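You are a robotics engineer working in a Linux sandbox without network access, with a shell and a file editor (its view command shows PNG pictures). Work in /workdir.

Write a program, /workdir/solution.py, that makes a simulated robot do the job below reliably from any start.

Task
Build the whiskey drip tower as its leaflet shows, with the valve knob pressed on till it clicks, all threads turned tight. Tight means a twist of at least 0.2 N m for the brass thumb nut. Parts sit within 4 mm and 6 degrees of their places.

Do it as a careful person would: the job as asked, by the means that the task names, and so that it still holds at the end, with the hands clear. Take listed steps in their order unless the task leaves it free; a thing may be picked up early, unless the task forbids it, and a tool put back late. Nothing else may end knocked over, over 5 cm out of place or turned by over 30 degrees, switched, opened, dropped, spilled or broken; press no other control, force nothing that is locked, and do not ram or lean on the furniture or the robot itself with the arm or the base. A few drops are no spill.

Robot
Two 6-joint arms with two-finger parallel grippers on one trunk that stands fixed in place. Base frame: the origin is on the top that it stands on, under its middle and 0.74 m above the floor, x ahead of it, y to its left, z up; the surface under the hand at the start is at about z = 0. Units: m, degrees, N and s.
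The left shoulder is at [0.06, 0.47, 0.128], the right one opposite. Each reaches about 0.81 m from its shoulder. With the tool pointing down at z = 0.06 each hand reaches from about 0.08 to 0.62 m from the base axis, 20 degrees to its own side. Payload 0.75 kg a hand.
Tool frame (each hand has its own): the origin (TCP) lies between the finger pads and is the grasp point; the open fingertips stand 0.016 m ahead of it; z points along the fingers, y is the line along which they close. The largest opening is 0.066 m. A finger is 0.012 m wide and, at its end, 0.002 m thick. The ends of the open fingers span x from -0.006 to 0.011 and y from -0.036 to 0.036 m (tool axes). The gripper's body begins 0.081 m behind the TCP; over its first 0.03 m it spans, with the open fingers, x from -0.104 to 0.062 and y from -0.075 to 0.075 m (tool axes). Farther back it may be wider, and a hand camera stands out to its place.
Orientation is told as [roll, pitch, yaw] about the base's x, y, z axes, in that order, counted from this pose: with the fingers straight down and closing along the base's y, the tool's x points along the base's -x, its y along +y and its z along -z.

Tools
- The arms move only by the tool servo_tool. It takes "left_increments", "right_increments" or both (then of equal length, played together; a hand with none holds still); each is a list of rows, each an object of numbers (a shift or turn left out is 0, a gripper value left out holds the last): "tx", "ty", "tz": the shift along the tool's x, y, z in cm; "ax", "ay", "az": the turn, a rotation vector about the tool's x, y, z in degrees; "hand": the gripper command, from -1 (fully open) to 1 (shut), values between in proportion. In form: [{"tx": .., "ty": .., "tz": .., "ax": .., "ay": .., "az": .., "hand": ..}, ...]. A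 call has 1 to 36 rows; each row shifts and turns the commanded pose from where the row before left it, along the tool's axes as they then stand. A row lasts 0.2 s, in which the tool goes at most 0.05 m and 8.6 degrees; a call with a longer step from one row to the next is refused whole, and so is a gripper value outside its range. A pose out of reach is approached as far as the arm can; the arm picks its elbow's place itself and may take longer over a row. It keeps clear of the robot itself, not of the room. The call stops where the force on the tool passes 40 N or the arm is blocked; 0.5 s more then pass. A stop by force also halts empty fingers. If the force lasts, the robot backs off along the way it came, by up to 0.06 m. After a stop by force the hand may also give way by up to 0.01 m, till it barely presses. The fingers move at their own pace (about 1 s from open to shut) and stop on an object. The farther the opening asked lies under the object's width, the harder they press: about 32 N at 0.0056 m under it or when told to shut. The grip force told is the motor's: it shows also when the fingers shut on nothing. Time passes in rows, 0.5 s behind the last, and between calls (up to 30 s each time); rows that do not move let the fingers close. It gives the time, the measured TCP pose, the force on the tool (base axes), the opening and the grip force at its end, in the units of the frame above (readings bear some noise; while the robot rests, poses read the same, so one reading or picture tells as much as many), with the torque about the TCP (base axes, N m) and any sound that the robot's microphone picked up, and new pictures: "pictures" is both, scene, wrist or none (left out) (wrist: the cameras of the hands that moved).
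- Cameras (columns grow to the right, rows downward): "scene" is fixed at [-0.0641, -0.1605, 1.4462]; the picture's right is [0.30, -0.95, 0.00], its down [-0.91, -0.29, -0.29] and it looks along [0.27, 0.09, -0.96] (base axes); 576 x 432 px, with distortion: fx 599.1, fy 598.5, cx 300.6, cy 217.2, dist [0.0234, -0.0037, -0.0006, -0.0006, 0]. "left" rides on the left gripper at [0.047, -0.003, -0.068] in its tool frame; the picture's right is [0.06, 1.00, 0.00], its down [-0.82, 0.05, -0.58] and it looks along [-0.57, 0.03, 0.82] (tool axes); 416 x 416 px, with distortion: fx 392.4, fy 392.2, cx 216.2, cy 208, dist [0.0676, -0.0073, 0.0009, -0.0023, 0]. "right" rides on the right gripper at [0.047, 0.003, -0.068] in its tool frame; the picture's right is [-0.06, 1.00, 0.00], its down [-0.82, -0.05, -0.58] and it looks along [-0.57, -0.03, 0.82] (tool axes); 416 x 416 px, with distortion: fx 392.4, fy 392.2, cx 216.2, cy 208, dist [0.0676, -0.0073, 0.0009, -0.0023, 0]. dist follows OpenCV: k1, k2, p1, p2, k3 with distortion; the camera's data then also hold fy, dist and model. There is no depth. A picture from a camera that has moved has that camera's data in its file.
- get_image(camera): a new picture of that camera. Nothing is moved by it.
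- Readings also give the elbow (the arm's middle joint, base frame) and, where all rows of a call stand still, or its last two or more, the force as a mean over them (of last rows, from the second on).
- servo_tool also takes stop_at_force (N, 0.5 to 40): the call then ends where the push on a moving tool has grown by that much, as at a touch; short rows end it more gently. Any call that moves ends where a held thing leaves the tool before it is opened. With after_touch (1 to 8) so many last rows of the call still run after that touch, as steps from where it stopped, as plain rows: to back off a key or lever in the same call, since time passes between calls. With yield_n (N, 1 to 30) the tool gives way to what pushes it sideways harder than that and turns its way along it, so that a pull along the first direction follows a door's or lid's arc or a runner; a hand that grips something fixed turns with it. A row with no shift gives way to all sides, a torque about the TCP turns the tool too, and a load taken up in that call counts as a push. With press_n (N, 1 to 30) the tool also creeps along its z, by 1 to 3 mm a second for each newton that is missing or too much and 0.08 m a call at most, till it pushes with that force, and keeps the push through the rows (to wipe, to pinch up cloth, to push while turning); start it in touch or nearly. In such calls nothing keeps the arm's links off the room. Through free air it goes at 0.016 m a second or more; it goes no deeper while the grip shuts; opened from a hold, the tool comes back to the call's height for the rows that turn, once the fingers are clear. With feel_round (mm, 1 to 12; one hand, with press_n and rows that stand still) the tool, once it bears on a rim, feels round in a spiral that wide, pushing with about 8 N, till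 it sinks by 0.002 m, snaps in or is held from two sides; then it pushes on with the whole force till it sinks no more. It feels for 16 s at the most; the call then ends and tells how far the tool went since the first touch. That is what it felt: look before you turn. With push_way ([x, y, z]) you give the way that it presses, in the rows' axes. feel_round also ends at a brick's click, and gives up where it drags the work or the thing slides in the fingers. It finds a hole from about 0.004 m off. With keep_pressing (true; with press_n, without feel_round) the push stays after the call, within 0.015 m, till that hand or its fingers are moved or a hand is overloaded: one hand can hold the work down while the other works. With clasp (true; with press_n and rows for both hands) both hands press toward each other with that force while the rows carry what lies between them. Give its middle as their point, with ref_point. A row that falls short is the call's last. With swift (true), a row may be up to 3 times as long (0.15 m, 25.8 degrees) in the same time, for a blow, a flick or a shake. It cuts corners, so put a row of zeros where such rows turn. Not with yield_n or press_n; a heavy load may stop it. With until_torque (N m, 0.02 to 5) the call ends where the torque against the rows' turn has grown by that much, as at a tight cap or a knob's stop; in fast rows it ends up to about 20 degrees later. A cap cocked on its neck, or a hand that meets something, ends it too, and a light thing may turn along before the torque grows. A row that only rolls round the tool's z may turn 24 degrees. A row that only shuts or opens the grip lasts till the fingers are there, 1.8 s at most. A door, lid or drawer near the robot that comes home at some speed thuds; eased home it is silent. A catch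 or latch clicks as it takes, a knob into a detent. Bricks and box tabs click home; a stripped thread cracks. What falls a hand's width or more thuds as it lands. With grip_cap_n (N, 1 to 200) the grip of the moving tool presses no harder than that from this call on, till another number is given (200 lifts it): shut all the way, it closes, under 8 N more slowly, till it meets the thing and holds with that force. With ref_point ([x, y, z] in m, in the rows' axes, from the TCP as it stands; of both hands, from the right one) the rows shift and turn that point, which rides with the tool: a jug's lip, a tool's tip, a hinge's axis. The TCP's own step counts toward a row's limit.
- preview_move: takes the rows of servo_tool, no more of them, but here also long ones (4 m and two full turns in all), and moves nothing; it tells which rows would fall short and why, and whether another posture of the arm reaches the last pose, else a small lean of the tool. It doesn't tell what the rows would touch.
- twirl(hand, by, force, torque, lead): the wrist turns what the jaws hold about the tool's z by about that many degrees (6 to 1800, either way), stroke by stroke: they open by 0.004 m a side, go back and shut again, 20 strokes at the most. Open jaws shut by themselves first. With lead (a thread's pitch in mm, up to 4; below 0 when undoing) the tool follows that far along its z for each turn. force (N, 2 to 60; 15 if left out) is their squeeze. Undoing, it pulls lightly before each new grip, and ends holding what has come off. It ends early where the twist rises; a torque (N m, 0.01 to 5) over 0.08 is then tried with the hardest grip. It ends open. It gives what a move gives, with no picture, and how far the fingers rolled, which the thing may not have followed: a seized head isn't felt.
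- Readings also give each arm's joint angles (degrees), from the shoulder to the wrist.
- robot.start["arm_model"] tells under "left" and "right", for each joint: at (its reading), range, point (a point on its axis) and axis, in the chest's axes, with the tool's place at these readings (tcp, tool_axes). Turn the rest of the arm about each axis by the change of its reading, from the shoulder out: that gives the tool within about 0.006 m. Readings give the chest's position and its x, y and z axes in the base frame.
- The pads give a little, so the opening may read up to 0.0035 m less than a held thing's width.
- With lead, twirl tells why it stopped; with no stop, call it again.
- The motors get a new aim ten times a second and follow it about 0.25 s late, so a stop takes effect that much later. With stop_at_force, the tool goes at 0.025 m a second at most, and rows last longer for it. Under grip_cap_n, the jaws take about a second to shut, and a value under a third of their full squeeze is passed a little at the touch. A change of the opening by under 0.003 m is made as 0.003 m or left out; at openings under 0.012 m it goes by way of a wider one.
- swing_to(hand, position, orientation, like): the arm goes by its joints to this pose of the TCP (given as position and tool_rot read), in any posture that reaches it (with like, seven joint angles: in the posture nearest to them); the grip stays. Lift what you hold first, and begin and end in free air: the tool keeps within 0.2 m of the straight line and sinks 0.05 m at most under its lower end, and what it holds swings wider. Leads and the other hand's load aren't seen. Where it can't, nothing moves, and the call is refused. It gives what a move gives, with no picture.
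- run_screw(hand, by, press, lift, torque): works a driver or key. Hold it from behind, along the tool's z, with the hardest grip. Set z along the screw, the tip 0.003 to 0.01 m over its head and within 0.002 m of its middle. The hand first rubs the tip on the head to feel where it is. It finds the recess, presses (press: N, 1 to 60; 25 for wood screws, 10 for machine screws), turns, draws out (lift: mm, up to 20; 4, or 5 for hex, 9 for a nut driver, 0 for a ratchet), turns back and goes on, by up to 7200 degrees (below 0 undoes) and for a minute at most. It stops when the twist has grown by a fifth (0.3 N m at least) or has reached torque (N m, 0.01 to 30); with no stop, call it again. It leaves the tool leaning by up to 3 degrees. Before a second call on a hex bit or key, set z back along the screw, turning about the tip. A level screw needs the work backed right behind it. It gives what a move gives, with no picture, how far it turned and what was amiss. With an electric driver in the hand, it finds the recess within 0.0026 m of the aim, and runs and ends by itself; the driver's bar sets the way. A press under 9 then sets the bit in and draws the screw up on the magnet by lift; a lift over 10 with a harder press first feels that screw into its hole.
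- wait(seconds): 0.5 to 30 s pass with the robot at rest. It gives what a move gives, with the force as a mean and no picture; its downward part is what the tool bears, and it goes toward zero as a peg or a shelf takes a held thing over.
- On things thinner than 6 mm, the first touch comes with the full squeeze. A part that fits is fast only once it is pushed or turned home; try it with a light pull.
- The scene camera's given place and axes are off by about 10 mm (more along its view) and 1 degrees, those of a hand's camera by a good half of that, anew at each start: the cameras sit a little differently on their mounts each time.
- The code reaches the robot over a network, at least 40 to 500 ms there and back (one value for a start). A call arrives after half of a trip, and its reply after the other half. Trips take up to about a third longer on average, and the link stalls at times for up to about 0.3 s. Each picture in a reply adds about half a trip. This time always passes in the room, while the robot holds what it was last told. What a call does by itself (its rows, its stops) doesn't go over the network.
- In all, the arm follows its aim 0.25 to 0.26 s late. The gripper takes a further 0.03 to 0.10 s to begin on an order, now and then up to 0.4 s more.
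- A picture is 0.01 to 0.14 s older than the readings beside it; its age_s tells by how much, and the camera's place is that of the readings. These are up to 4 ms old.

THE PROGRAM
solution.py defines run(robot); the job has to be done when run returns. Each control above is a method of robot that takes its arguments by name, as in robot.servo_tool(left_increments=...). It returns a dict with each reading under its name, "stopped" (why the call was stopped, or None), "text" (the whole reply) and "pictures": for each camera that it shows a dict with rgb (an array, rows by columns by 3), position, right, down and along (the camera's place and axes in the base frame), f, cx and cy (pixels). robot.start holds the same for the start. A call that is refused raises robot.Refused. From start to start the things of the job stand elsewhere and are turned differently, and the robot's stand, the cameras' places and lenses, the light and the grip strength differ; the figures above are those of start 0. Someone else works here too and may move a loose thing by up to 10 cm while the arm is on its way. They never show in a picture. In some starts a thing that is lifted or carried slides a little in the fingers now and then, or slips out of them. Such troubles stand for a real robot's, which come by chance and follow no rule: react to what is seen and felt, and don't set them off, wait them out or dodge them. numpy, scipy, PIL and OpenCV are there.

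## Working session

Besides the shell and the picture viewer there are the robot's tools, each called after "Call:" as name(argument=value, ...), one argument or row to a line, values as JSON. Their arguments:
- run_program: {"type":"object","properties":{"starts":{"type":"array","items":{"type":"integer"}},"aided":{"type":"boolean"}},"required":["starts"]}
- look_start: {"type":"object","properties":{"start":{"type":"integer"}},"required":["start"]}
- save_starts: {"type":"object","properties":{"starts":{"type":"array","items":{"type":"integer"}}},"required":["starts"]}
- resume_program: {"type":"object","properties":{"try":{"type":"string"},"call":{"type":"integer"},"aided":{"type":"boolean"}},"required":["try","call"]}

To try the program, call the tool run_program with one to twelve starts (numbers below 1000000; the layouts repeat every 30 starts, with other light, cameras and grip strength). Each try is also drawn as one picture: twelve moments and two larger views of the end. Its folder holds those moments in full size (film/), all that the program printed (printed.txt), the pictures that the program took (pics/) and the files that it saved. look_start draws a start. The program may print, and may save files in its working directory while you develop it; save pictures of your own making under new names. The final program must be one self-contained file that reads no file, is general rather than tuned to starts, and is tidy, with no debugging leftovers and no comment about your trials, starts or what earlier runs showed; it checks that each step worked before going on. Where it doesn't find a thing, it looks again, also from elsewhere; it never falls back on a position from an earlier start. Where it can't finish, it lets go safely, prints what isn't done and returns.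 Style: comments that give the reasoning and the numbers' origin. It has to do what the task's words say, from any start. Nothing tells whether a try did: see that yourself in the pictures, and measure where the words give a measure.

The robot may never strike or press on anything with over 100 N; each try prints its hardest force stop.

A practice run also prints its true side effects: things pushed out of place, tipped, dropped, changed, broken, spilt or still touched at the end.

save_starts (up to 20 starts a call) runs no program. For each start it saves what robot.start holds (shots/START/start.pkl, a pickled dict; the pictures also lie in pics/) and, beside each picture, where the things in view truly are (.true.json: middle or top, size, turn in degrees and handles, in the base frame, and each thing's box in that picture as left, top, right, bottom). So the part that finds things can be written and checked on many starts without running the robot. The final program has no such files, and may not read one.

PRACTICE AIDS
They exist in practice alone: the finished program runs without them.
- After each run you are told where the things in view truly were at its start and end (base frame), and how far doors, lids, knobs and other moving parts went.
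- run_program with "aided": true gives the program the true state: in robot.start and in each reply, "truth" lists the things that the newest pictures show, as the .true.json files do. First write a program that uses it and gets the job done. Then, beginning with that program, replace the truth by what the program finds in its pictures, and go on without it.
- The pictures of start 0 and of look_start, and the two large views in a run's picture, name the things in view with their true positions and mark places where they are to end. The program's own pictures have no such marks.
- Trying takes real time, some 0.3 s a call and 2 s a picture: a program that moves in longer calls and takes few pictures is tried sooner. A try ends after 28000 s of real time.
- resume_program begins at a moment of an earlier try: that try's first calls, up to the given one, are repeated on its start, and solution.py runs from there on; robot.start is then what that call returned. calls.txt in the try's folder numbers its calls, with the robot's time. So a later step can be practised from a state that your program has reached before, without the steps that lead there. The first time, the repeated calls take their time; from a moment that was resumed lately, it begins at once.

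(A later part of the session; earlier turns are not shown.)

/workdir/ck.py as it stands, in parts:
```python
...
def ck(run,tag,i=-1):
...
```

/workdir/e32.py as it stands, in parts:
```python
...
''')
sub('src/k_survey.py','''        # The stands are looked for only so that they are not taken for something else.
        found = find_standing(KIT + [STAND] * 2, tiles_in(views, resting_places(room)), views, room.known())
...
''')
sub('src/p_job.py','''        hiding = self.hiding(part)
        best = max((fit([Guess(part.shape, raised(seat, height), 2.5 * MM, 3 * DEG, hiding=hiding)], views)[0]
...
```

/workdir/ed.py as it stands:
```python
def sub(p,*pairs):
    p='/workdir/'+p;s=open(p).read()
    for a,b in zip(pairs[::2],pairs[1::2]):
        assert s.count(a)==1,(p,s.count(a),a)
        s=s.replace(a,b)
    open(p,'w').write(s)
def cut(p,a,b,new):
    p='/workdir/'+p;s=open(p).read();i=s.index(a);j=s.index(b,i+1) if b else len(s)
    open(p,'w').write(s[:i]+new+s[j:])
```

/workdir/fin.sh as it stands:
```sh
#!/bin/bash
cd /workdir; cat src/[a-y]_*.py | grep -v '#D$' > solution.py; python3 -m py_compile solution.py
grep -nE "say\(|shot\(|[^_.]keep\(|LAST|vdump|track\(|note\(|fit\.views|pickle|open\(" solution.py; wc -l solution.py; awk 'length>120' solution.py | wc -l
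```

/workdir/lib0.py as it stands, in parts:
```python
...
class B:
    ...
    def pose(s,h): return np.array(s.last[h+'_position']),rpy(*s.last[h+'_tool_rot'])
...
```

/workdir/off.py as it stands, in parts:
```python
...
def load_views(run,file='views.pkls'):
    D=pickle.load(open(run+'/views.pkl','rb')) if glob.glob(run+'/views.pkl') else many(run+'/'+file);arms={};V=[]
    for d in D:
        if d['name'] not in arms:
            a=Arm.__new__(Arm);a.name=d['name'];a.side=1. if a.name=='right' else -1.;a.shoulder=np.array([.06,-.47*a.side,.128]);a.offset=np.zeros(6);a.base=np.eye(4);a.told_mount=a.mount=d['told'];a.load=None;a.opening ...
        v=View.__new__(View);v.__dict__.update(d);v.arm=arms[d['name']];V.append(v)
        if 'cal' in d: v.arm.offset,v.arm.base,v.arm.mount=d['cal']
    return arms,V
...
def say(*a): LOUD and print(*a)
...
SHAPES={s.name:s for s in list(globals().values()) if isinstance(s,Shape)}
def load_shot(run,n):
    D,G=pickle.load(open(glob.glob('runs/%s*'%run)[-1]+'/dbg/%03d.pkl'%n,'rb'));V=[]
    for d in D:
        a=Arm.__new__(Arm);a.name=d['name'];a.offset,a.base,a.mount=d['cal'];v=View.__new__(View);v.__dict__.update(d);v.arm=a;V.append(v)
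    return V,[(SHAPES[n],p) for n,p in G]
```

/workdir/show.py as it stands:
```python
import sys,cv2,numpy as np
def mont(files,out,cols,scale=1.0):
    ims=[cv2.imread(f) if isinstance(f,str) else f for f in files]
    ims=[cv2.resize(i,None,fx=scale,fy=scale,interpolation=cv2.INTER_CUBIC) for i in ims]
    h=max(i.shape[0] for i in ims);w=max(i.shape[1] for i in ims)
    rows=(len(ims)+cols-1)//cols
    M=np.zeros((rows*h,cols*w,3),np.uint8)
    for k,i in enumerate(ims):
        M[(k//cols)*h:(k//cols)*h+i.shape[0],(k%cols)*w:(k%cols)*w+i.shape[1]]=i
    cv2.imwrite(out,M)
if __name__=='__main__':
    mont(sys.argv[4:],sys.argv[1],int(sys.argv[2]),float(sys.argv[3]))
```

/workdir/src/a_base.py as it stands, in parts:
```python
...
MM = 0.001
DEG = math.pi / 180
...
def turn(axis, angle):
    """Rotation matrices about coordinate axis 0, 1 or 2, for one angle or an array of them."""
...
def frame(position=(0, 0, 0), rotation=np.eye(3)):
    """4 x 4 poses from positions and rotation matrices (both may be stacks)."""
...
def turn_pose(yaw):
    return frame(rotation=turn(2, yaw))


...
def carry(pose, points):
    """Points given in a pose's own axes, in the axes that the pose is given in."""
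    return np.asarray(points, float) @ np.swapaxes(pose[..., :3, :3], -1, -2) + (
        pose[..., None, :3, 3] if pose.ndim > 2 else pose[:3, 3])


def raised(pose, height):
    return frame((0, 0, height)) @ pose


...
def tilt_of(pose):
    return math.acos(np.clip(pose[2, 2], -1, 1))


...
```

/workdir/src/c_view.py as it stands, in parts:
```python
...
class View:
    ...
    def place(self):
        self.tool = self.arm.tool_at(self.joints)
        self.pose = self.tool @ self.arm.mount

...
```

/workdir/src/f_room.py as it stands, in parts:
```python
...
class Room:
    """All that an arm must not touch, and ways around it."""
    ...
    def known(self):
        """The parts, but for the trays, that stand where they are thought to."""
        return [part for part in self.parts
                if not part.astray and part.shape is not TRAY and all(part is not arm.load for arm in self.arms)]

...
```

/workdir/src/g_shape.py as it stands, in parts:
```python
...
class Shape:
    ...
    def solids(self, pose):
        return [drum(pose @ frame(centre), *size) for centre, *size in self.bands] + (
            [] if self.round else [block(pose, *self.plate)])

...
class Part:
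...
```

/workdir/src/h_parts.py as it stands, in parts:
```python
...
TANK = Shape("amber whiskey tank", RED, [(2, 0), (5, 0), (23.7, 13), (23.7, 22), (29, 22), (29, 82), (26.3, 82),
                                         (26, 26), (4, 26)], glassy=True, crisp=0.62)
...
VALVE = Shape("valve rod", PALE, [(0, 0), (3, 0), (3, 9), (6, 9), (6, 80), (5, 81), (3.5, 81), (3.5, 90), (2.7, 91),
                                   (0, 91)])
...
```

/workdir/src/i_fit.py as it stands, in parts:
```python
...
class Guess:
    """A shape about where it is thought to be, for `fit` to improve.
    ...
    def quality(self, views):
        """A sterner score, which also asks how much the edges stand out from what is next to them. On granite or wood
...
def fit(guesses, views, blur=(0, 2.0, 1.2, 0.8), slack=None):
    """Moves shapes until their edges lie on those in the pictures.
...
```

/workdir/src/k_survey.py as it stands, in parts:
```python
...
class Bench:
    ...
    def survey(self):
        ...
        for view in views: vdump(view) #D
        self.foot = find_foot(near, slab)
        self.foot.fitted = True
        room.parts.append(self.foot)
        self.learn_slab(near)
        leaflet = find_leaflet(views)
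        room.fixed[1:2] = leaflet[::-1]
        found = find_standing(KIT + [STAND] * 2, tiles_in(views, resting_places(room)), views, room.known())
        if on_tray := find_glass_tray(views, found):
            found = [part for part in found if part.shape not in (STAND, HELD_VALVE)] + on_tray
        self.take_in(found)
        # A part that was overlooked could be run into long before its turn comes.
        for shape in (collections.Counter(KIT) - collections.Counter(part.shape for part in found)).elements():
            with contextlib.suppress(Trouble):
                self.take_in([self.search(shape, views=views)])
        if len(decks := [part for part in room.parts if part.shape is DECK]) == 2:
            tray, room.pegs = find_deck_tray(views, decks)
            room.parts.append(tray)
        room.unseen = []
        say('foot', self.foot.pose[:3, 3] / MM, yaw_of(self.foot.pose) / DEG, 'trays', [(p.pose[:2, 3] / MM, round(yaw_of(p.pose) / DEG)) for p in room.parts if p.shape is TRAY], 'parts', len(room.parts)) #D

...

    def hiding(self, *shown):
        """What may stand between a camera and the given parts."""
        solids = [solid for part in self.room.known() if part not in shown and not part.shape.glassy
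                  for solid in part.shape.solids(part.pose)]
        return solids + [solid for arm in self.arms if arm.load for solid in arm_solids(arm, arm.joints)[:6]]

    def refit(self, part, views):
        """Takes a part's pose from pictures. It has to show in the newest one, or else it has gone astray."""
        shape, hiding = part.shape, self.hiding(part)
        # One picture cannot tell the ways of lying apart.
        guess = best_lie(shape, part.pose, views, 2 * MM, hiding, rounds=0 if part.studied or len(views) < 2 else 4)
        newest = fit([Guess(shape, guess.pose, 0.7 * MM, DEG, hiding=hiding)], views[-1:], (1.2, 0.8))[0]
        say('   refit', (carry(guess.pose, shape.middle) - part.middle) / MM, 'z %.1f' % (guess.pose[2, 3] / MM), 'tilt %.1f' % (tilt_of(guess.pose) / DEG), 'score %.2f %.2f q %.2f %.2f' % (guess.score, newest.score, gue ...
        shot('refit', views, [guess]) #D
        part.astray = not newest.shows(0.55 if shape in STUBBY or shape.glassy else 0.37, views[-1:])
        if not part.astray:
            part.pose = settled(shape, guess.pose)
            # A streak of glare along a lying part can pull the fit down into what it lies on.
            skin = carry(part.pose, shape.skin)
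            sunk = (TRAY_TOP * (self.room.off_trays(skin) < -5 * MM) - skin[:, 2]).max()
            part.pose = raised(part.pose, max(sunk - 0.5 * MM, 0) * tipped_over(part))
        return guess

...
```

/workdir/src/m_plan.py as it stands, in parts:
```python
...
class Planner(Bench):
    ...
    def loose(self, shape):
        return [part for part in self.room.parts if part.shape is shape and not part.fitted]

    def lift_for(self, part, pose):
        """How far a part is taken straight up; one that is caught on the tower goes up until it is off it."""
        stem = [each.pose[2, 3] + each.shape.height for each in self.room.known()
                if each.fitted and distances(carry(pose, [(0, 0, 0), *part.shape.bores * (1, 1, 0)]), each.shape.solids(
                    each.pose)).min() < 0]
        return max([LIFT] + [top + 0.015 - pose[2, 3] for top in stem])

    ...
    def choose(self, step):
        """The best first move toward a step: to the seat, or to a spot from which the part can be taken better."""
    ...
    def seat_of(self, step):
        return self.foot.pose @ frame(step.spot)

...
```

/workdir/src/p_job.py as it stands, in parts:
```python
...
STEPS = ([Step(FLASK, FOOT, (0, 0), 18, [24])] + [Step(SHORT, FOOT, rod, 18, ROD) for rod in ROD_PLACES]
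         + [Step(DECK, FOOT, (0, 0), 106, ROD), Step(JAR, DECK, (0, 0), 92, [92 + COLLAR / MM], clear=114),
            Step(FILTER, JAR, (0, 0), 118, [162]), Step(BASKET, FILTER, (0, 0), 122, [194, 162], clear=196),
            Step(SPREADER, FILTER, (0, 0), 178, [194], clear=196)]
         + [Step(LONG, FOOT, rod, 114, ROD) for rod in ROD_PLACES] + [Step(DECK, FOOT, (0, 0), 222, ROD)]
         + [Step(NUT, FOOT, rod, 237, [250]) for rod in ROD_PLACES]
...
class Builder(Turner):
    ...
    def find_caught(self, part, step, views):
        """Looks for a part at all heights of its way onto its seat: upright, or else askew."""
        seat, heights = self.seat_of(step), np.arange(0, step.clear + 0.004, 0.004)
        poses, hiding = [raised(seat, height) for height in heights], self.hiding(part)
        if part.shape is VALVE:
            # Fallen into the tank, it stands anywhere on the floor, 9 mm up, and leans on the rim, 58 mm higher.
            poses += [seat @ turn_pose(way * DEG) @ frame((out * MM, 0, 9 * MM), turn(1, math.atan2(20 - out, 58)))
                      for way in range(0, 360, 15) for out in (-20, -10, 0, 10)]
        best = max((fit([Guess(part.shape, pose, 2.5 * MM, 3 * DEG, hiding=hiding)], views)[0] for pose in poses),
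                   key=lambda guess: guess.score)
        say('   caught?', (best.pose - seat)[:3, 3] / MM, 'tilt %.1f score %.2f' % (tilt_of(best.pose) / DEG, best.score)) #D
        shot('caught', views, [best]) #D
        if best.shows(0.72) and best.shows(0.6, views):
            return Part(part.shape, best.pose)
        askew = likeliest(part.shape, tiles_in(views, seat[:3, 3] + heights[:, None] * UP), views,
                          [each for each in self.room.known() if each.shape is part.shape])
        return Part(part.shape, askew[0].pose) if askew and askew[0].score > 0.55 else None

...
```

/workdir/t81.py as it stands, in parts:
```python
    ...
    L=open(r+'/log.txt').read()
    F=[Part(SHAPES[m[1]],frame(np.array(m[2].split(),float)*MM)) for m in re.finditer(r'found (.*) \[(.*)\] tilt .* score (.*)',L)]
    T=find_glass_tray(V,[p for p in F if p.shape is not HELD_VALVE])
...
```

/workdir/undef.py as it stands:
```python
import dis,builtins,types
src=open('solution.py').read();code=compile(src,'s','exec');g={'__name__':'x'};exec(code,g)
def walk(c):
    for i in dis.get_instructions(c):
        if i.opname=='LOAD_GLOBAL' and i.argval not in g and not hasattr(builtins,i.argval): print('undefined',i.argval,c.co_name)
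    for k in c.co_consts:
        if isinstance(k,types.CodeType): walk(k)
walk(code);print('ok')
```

View /workdir/v/a.png

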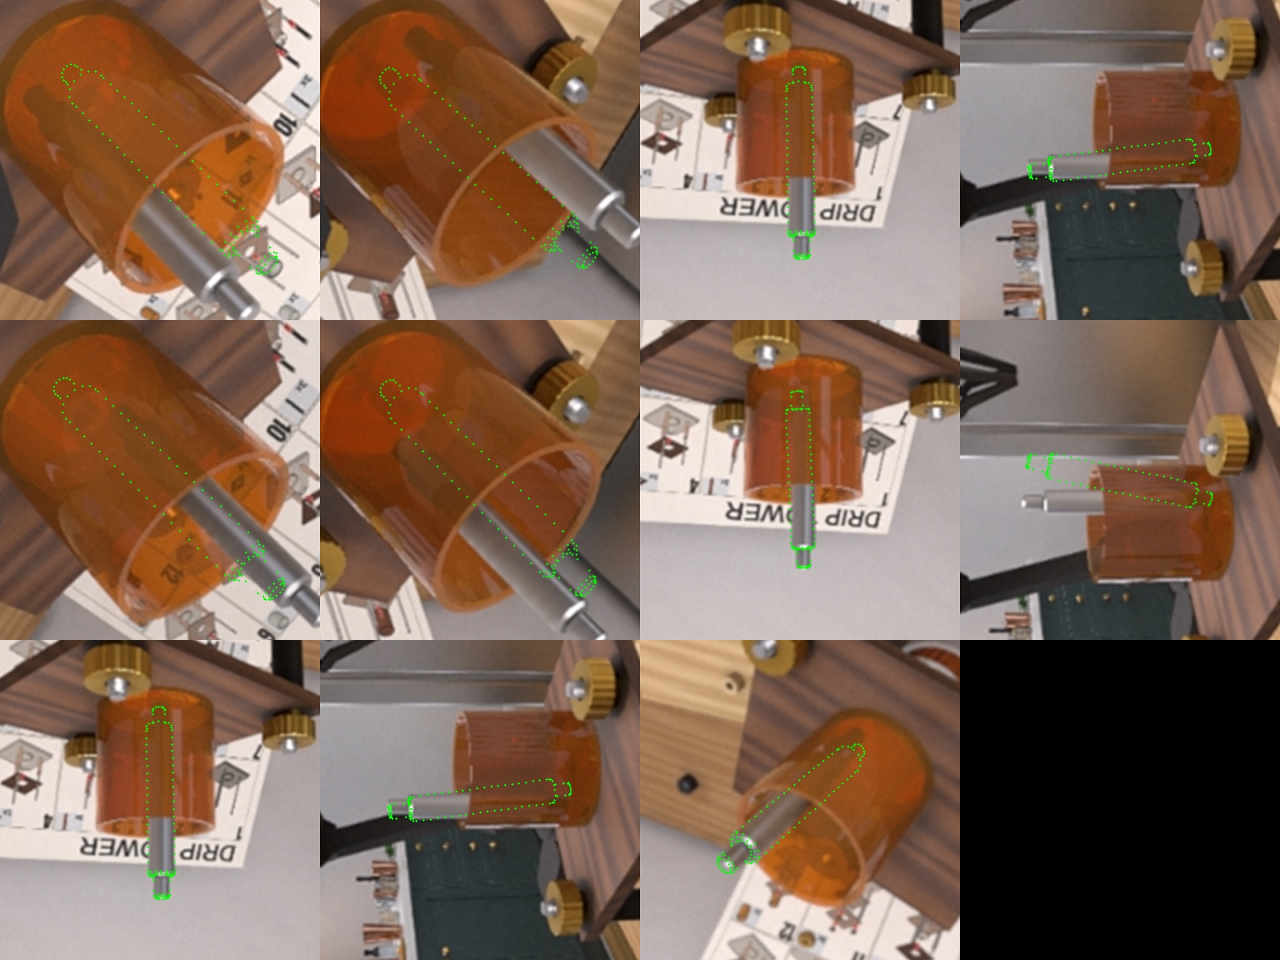

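```bash
cd /workdir && cat ck.py fake.py | head -60; cat > t82.py <<'EOF'
from off import *
import re
def fallen(seat):
    ways=[seat@turn_pose(way*DEG) for way in range(0,360,20)]
    return [way@frame((out*MM,0,10*MM),turn(1,lean)) for way in ways for out,lean in [(8,0),(16,0)]+[(o,math.atan2(20-o,57)) for o in (-18,-5,8)]]
def test(tag,V,seat):
    tank=TANK.solids(raised(seat,-.015));t=time.time();out=[]
    for hid,tw in (([],3),(tank,3),(tank,6)):
        G=[fit([Guess(VALVE,p,2.5*MM,tw*DEG,hiding=hid)],V)[0] for p in fallen(seat)]
        g=max(G,key=lambda g:g.score);out.append('%s tilt %.0f s %.2f q %.2f n %d'%((carry(g.pose,(0,0,.077))-seat[:3,3])/MM,tilt_of(g.pose)/DEG,g.score,g.quality(V),sum(x.score>g.score-.04 for x in G)))
    print(tag,' | '.join(out),'%.0fs'%(time.time()-t),flush=True)
np.set_printoptions(precision=0)
seat=frame((.3808,-.0018,.223))
for n in (4,5,14,15): test('pos %d'%n,load_shot('054',n)[0],seat)
V,G=load_shot('047_start128',185);test('neg',V,frame(G[0][1][:3,3]-np.array([3.15,1.87,1.53])*MM))
EOF
timeout 300 python3 t82.py
```

```text
from off import *
import __main__
class FakeLink:
    reading={}
def ck(run,tag,i=-1):
    f=sorted(glob.glob('/workdir/runs/%s/ck_%s_*'%(run,tag)),key=lambda f:float(f.split('_')[-1][:-4]))[i]
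    class U(pickle.Unpickler):
        def persistent_load(self,k): return FakeLink() if k=='LINK' else STEPS[k] if isinstance(k,int) else SHAPES[k]
        def find_class(self,m,n): return getattr(sys.modules['off'],n) if m.startswith('<') else super().find_class(m,n)
    Arm.joints=property(lambda s:s.aim);Arm.width=property(lambda s:s.opening)
    b,x=U(open(f,'rb')).load()
    for k,v in dict(failed=[],shaken=False,plan=None,weighed=set(),finds=collections.defaultdict(list)).items(): b.__dict__.setdefault(k,v)
    for p in b.room.parts: p.__dict__.setdefault('studied',False)
    return b,x
from off import *
import json
def truth(s): return json.load(open('shots/%d/pics/000_scene.true.json'%s))['things']
class FArm(Arm):
    def __init__(s,name):
        s.name=name;s.side=1. if name=='right' else -1.;s.shoulder=np.array([.06,-.47*s.side,.128]);s.offset=np.zeros(6);s.base=np.eye(4);s.load=None;s.opening=OPEN;s.hold=np.eye(4)
        al=np.array([-.57,-.03*s.side,.82]);r=np.array([-.06*s.side,1,0]);al=unit(al);r=unit(r-al*(r@al))
        s.mount=s.told_mount=frame((.047,.003*s.side,-.068),np.c_[r,np.cross(al,r),al])
        s.q=s.joints_for(frame((0.33, -0.41 * s.side, 0.33), leaning(math.pi, -10 * DEG)))
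    joints=property(lambda s:s.q)
def layout(s):
    rng=np.random.default_rng(s);T=truth(s);arms=[FArm('left'),FArm('right')];room=Room(arms);P=[]
    for t in T:
        sh=[x for x in [FOOT,VALVE]+KIT if x.name==t['name']][0];c=np.array(t['centre'])
        R=turn(2,t['yaw']*DEG)@turn(1,t.get('tilt',0)*DEG)
        P.append(Part(sh,frame(c,R)@frame(-sh.middle-(0 if sh.round else sh.plate.mean(0)*(1,1,0)))))
    def of(sh): return [p for p in P if p.shape is sh]
    foot=of(FOOT)[0]
    if not of(VALVE): P.append(Part(VALVE,frame((.49,-.27,.0115))))
    v=of(VALVE)[0].pose[:3,3]
    for dy in (0,.1): P.append(Part(STAND,frame((v[0]-.1,v[1]+dy,.008))))
    c=frame((v[0]+.062,foot.pose[1,3]+.01,0))
    room.fixed+=[block(c@frame(rotation=turn(1,30*DEG)),(-.006,-.218,-.02),(.06,.218,.305))]
    room.parts=P
    for sh in dict.fromkeys(KIT):
        if sh is HELD_VALVE: continue
        while len(of(sh))<KIT.count(sh):
            p=np.array([rng.uniform(.05,.68),rng.uniform(.0,.52) if sh is NUT else rng.uniform(-.5,.05),0])
            if distances(p[None]+(0,0,.015),[x for x in room.solids(arms[0])[1:]])[0]>sh.radius+.012 and distances(p[None]+(0,0,.024),[x for x in room.solids(arms[0])[1:]])[0]>sh.radius+.012: P.append(Part(sh,frame(p)))
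    return arms,room,foot,of
STEPS=[(FLASK,0,18,24)]+[(SHORT,i,18,250) for i in (1,2,3)]+[(DECK,0,106,250),(JAR,0,92,114),(FILTER,0,118,162),(BASKET,0,122,196),(SPREADER,0,178,196)]+[(LONG,i,114,250) for i in (1,2,3)]+[(DECK,0,222,250)]+[(NUT,i,230,250) for i in (1,2,3)]+[(TANK,0,208,230),(VALVE,0,225,290),(LID,0,283,316),(KNOB,0,306,316)]
if __name__=='__main__':
  for s in map(int,sys.argv[1:]):
    arms,room,foot,of=layout(s);o='';t=time.time()
    for sh,i,z,e in STEPS:
        seat=foot.pose@frame(np.array([*([(0,0)]+ROD_PLACES)[i],z])*MM);G=GRASPS[sh];best=(np.inf,);canplace=canpick=''
        loose=[p for p in of(sh) if not p.fitted]
        for arm in arms:
          picks=[pick_costs(room,arm,p,G,.04)[1].min(1) for p in loose]
          if np.isfinite(picks).any(): canpick+=arm.name[0]
          for fall in (0,.02,.05,.1):
            if fall>(e-z)*MM: break
            pl=place_costs(room,arm,loose[0],G,seat,(e-z)*MM,fall)[1].min(1)
            if np.isfinite(pl).any() and fall==0: canplace+=arm.name[0]
            for p,pk in zip(loose,picks):
                c=pk+pl+[g.cost for g in G]+fall*100
pos 4 [-18.  -3.  88.] tilt 0 s 0.63 q 0.54 n 2 | [-18.  -3.  88.] tilt 1 s 0.73 q 0.63 n 1 | [-18.  -3.  88.] tilt 1 s 0.73 q 0.63 n 1 4s
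pos 5 [-20.  -4.  88.] tilt 4 s 0.66 q 0.61 n 2 | [-19.  -3.  88.] tilt 1 s 0.77 q 0.77 n 2 | [-19.  -4.  88.] tilt 3 s 0.78 q 0.79 n 3 4s
pos 14 [10.  5. 88.] tilt 0 s 0.57 q 0.50 n 6 | [10.  5. 88.] tilt 1 s 0.65 q 0.60 n 4 | [10.  5. 88.] tilt 1 s 0.65 q 0.60 n 4 4s
pos 15 [10.  5. 87.] tilt 3 s 0.64 q 0.59 n 6 | [10.  5. 87.] tilt 1 s 0.76 q 0.77 n 8 | [10.  5. 87.] tilt 5 s 0.76 q 0.78 n 8 4s
neg [-18.   9.  81.] tilt 2 s 0.38 q 0.33 n 5 | [ 5. 22. 66.] tilt 35 s 0.32 q 0.29 n 4 | [-10.  14.  71.] tilt 25 s 0.33 q 0.34 n 2 4s
```

```bash
cd /workdir && grep -n "self.hiding(" src/*.py | cut -c1-150; cat > e33.py <<'EOF'
from ed import *
sub('src/p_job.py','''        poses, hiding = [raised(seat, height) for height in heights], self.hiding(part)
        if part.shape is VALVE:
            # Fallen into the tank, it stands anywhere on the floor, 9 mm up, and leans on the rim, 58 mm higher.
            poses += [seat @ turn_pose(way * DEG) @ frame((out * MM, 0, 9 * MM), turn(1, math.atan2(20 - out, 58)))
                      for way in range(0, 360, 15) for out in (-20, -10, 0, 10)]
''','''        poses, hiding = [raised(seat, height) for height in heights], self.hiding(part, amber=True)
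        if part.shape is VALVE:
            # Fallen into the tank, it stands on the floor, 10 mm up; it may lean on the rim, 20 mm out and 57 higher.
            stands = [(8, 0), (16, 0)] + [(out, math.atan2(20 - out, 57)) for out in (-18, -5, 8)]
            poses += [seat @ turn_pose(way * DEG) @ frame((out * MM, 0, 10 * MM), turn(1, lean))
                      for way in range(0, 360, 20) for out, lean in stands]
''')
sub('src/k_survey.py','''    def hiding(self, *shown):
        """What may stand between a camera and the given parts."""
        solids = [solid for part in self.room.known() if part not in shown and not part.shape.glassy
                  for solid in part.shape.solids(part.pose)]
''','''    def hiding(self, shown, amber=False):
        """What may stand between a camera and a part; the tank, through which edges show but dimly, if asked to."""
        solids = [solid for part in self.room.known()
                  if part is not shown and (not part.shape.glassy or amber and part.shape is TANK)
                  for solid in part.shape.solids(part.pose)]
''','''        shape, hiding = part.shape, self.hiding(part)
''','''        shape, hiding = part.shape, self.hiding(part, amber=part.shape is VALVE)
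''')
EOF
PYTHONPATH=. python3 e33.py; cat > t83.py <<'EOF'
from ck import *
import off
b,x=ck('054_start185','dropped',0);step=STEPS[17];part=b.loose(VALVE)[0];seat=b.seat_of(step);off.LOUD=True
for n in (5,15):
    f=b.find_caught(part,step,load_shot('054',n)[0]);print(f and f.pose[:3,3]/MM)
off.LOUD=False;part.astray=False
for way,out in ((0,-5),(90,-18),(180,-5),(270,8),(0,-22),(45,16)):
    part.pose=frame(seat[:3,3])@turn_pose(way*DEG)@frame((out*MM,0,8*MM),turn(1,math.atan2(20-out,59)));t=time.time()
    try: p=b.choose(step);print(way,out,p.arm.name,p.grasp.lean,round(p.cost,1),p.place.final,'lift %.0f'%(b.lift_for(part,part.pose)/MM),'%.0fs'%(time.time()-t))
    except NoWay as e: print(way,out,e)
EOF
timeout 400 python3 t83.py
```

```text
src/k_survey.py:231:        shape, hiding = part.shape, self.hiding(part)
src/n_act.py:107:                              self.hiding(arm.load) if others else (), (grip[:3, 3], 1))],
src/n_act.py:177:            held = Guess(load.shape, own.tool @ arm.hold, 1.5 * MM, 2 * DEG, hiding=self.hiding(load))
src/n_act.py:180:                           hiding=self.hiding(onto) + cover, focus=(point, 0.045 if load.shape.round else 0.1))
src/n_act.py:341:            guess = fit([Guess(part.shape, seat, 2 * MM, 2 * DEG, hiding=self.hiding(part))], views)[0]
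src/o_turn.py:45:        deck, hiding = self.fitted(DECK), self.hiding(nut)
src/p_job.py:77:        poses, hiding = [raised(seat, height) for height in heights], self.hiding(part)
   caught? [-17.74  -3.85  10.64] tilt 0.9 score 0.78
[362.56  -5.78 233.58]
   caught? [10.27  1.13 10.39] tilt 2.9 score 0.77
[390.57  -0.79 233.33]
0 -5 left -64 1.3 True lift 74 0s
90 -18 left -50 1.3 True lift 74 1s
180 -5 left -50 0.8 True lift 74 1s
270 8 right -50 0.8 True lift 74 0s
0 -22 right -64 2.9 True lift 74 0s
45 16 left -50 0.8 True lift 74 0s
```

```bash
cd /workdir && cp -r src src_bak10 && ./fin.sh && python3 undef.py && python3 chk.py | tail -2 && cat > t84.py <<'EOF'
from off import *
import off
# the survey's second half, on saved views
arms,V=load_views('runs/053_start213');b=Builder.__new__(Builder);b.arms=[arms['left'],arms['right']];b.room=room=Room(b.arms);b.finds=collections.defaultdict(list)
import re,inspect
src=open('src/k_survey.py').read();body=src[src.index("        if on_tray :="):src.index("        say('foot'")]
found=[Part(SHAPES[m[1]],frame(np.array(m[2].split(),float)*MM,turn(2,-math.pi/2))) for m in re.finditer(r'found (.*) \[(.*)\] tilt .* score (.*)',open('runs/053_start213/log.txt').read())]
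exec('if 1:\n'+body,dict(vars(off),self=b,room=room,views=V,found=found))
print([(p.shape.name,np.round(p.pose[:3,3]/MM)) for p in room.parts[-6:]],len(room.parts),len(room.pegs))
EOF
python3 t84.py
```

```text
2833 solution.py
0
ok
unused []
lines 2833 long 0
[('tray', array([ 389., -274.,   -0.])), ("valve rod's holder", array([ 489., -275.,    8.])), ('valve rod', array([ 489., -275.,   11.])), ('ring stand', array([ 389., -274.,    8.])), ('ring stand', array([ 390., -174.,    8.])), ('tray', array([393., 287.,  -0.]))] 25 10
```

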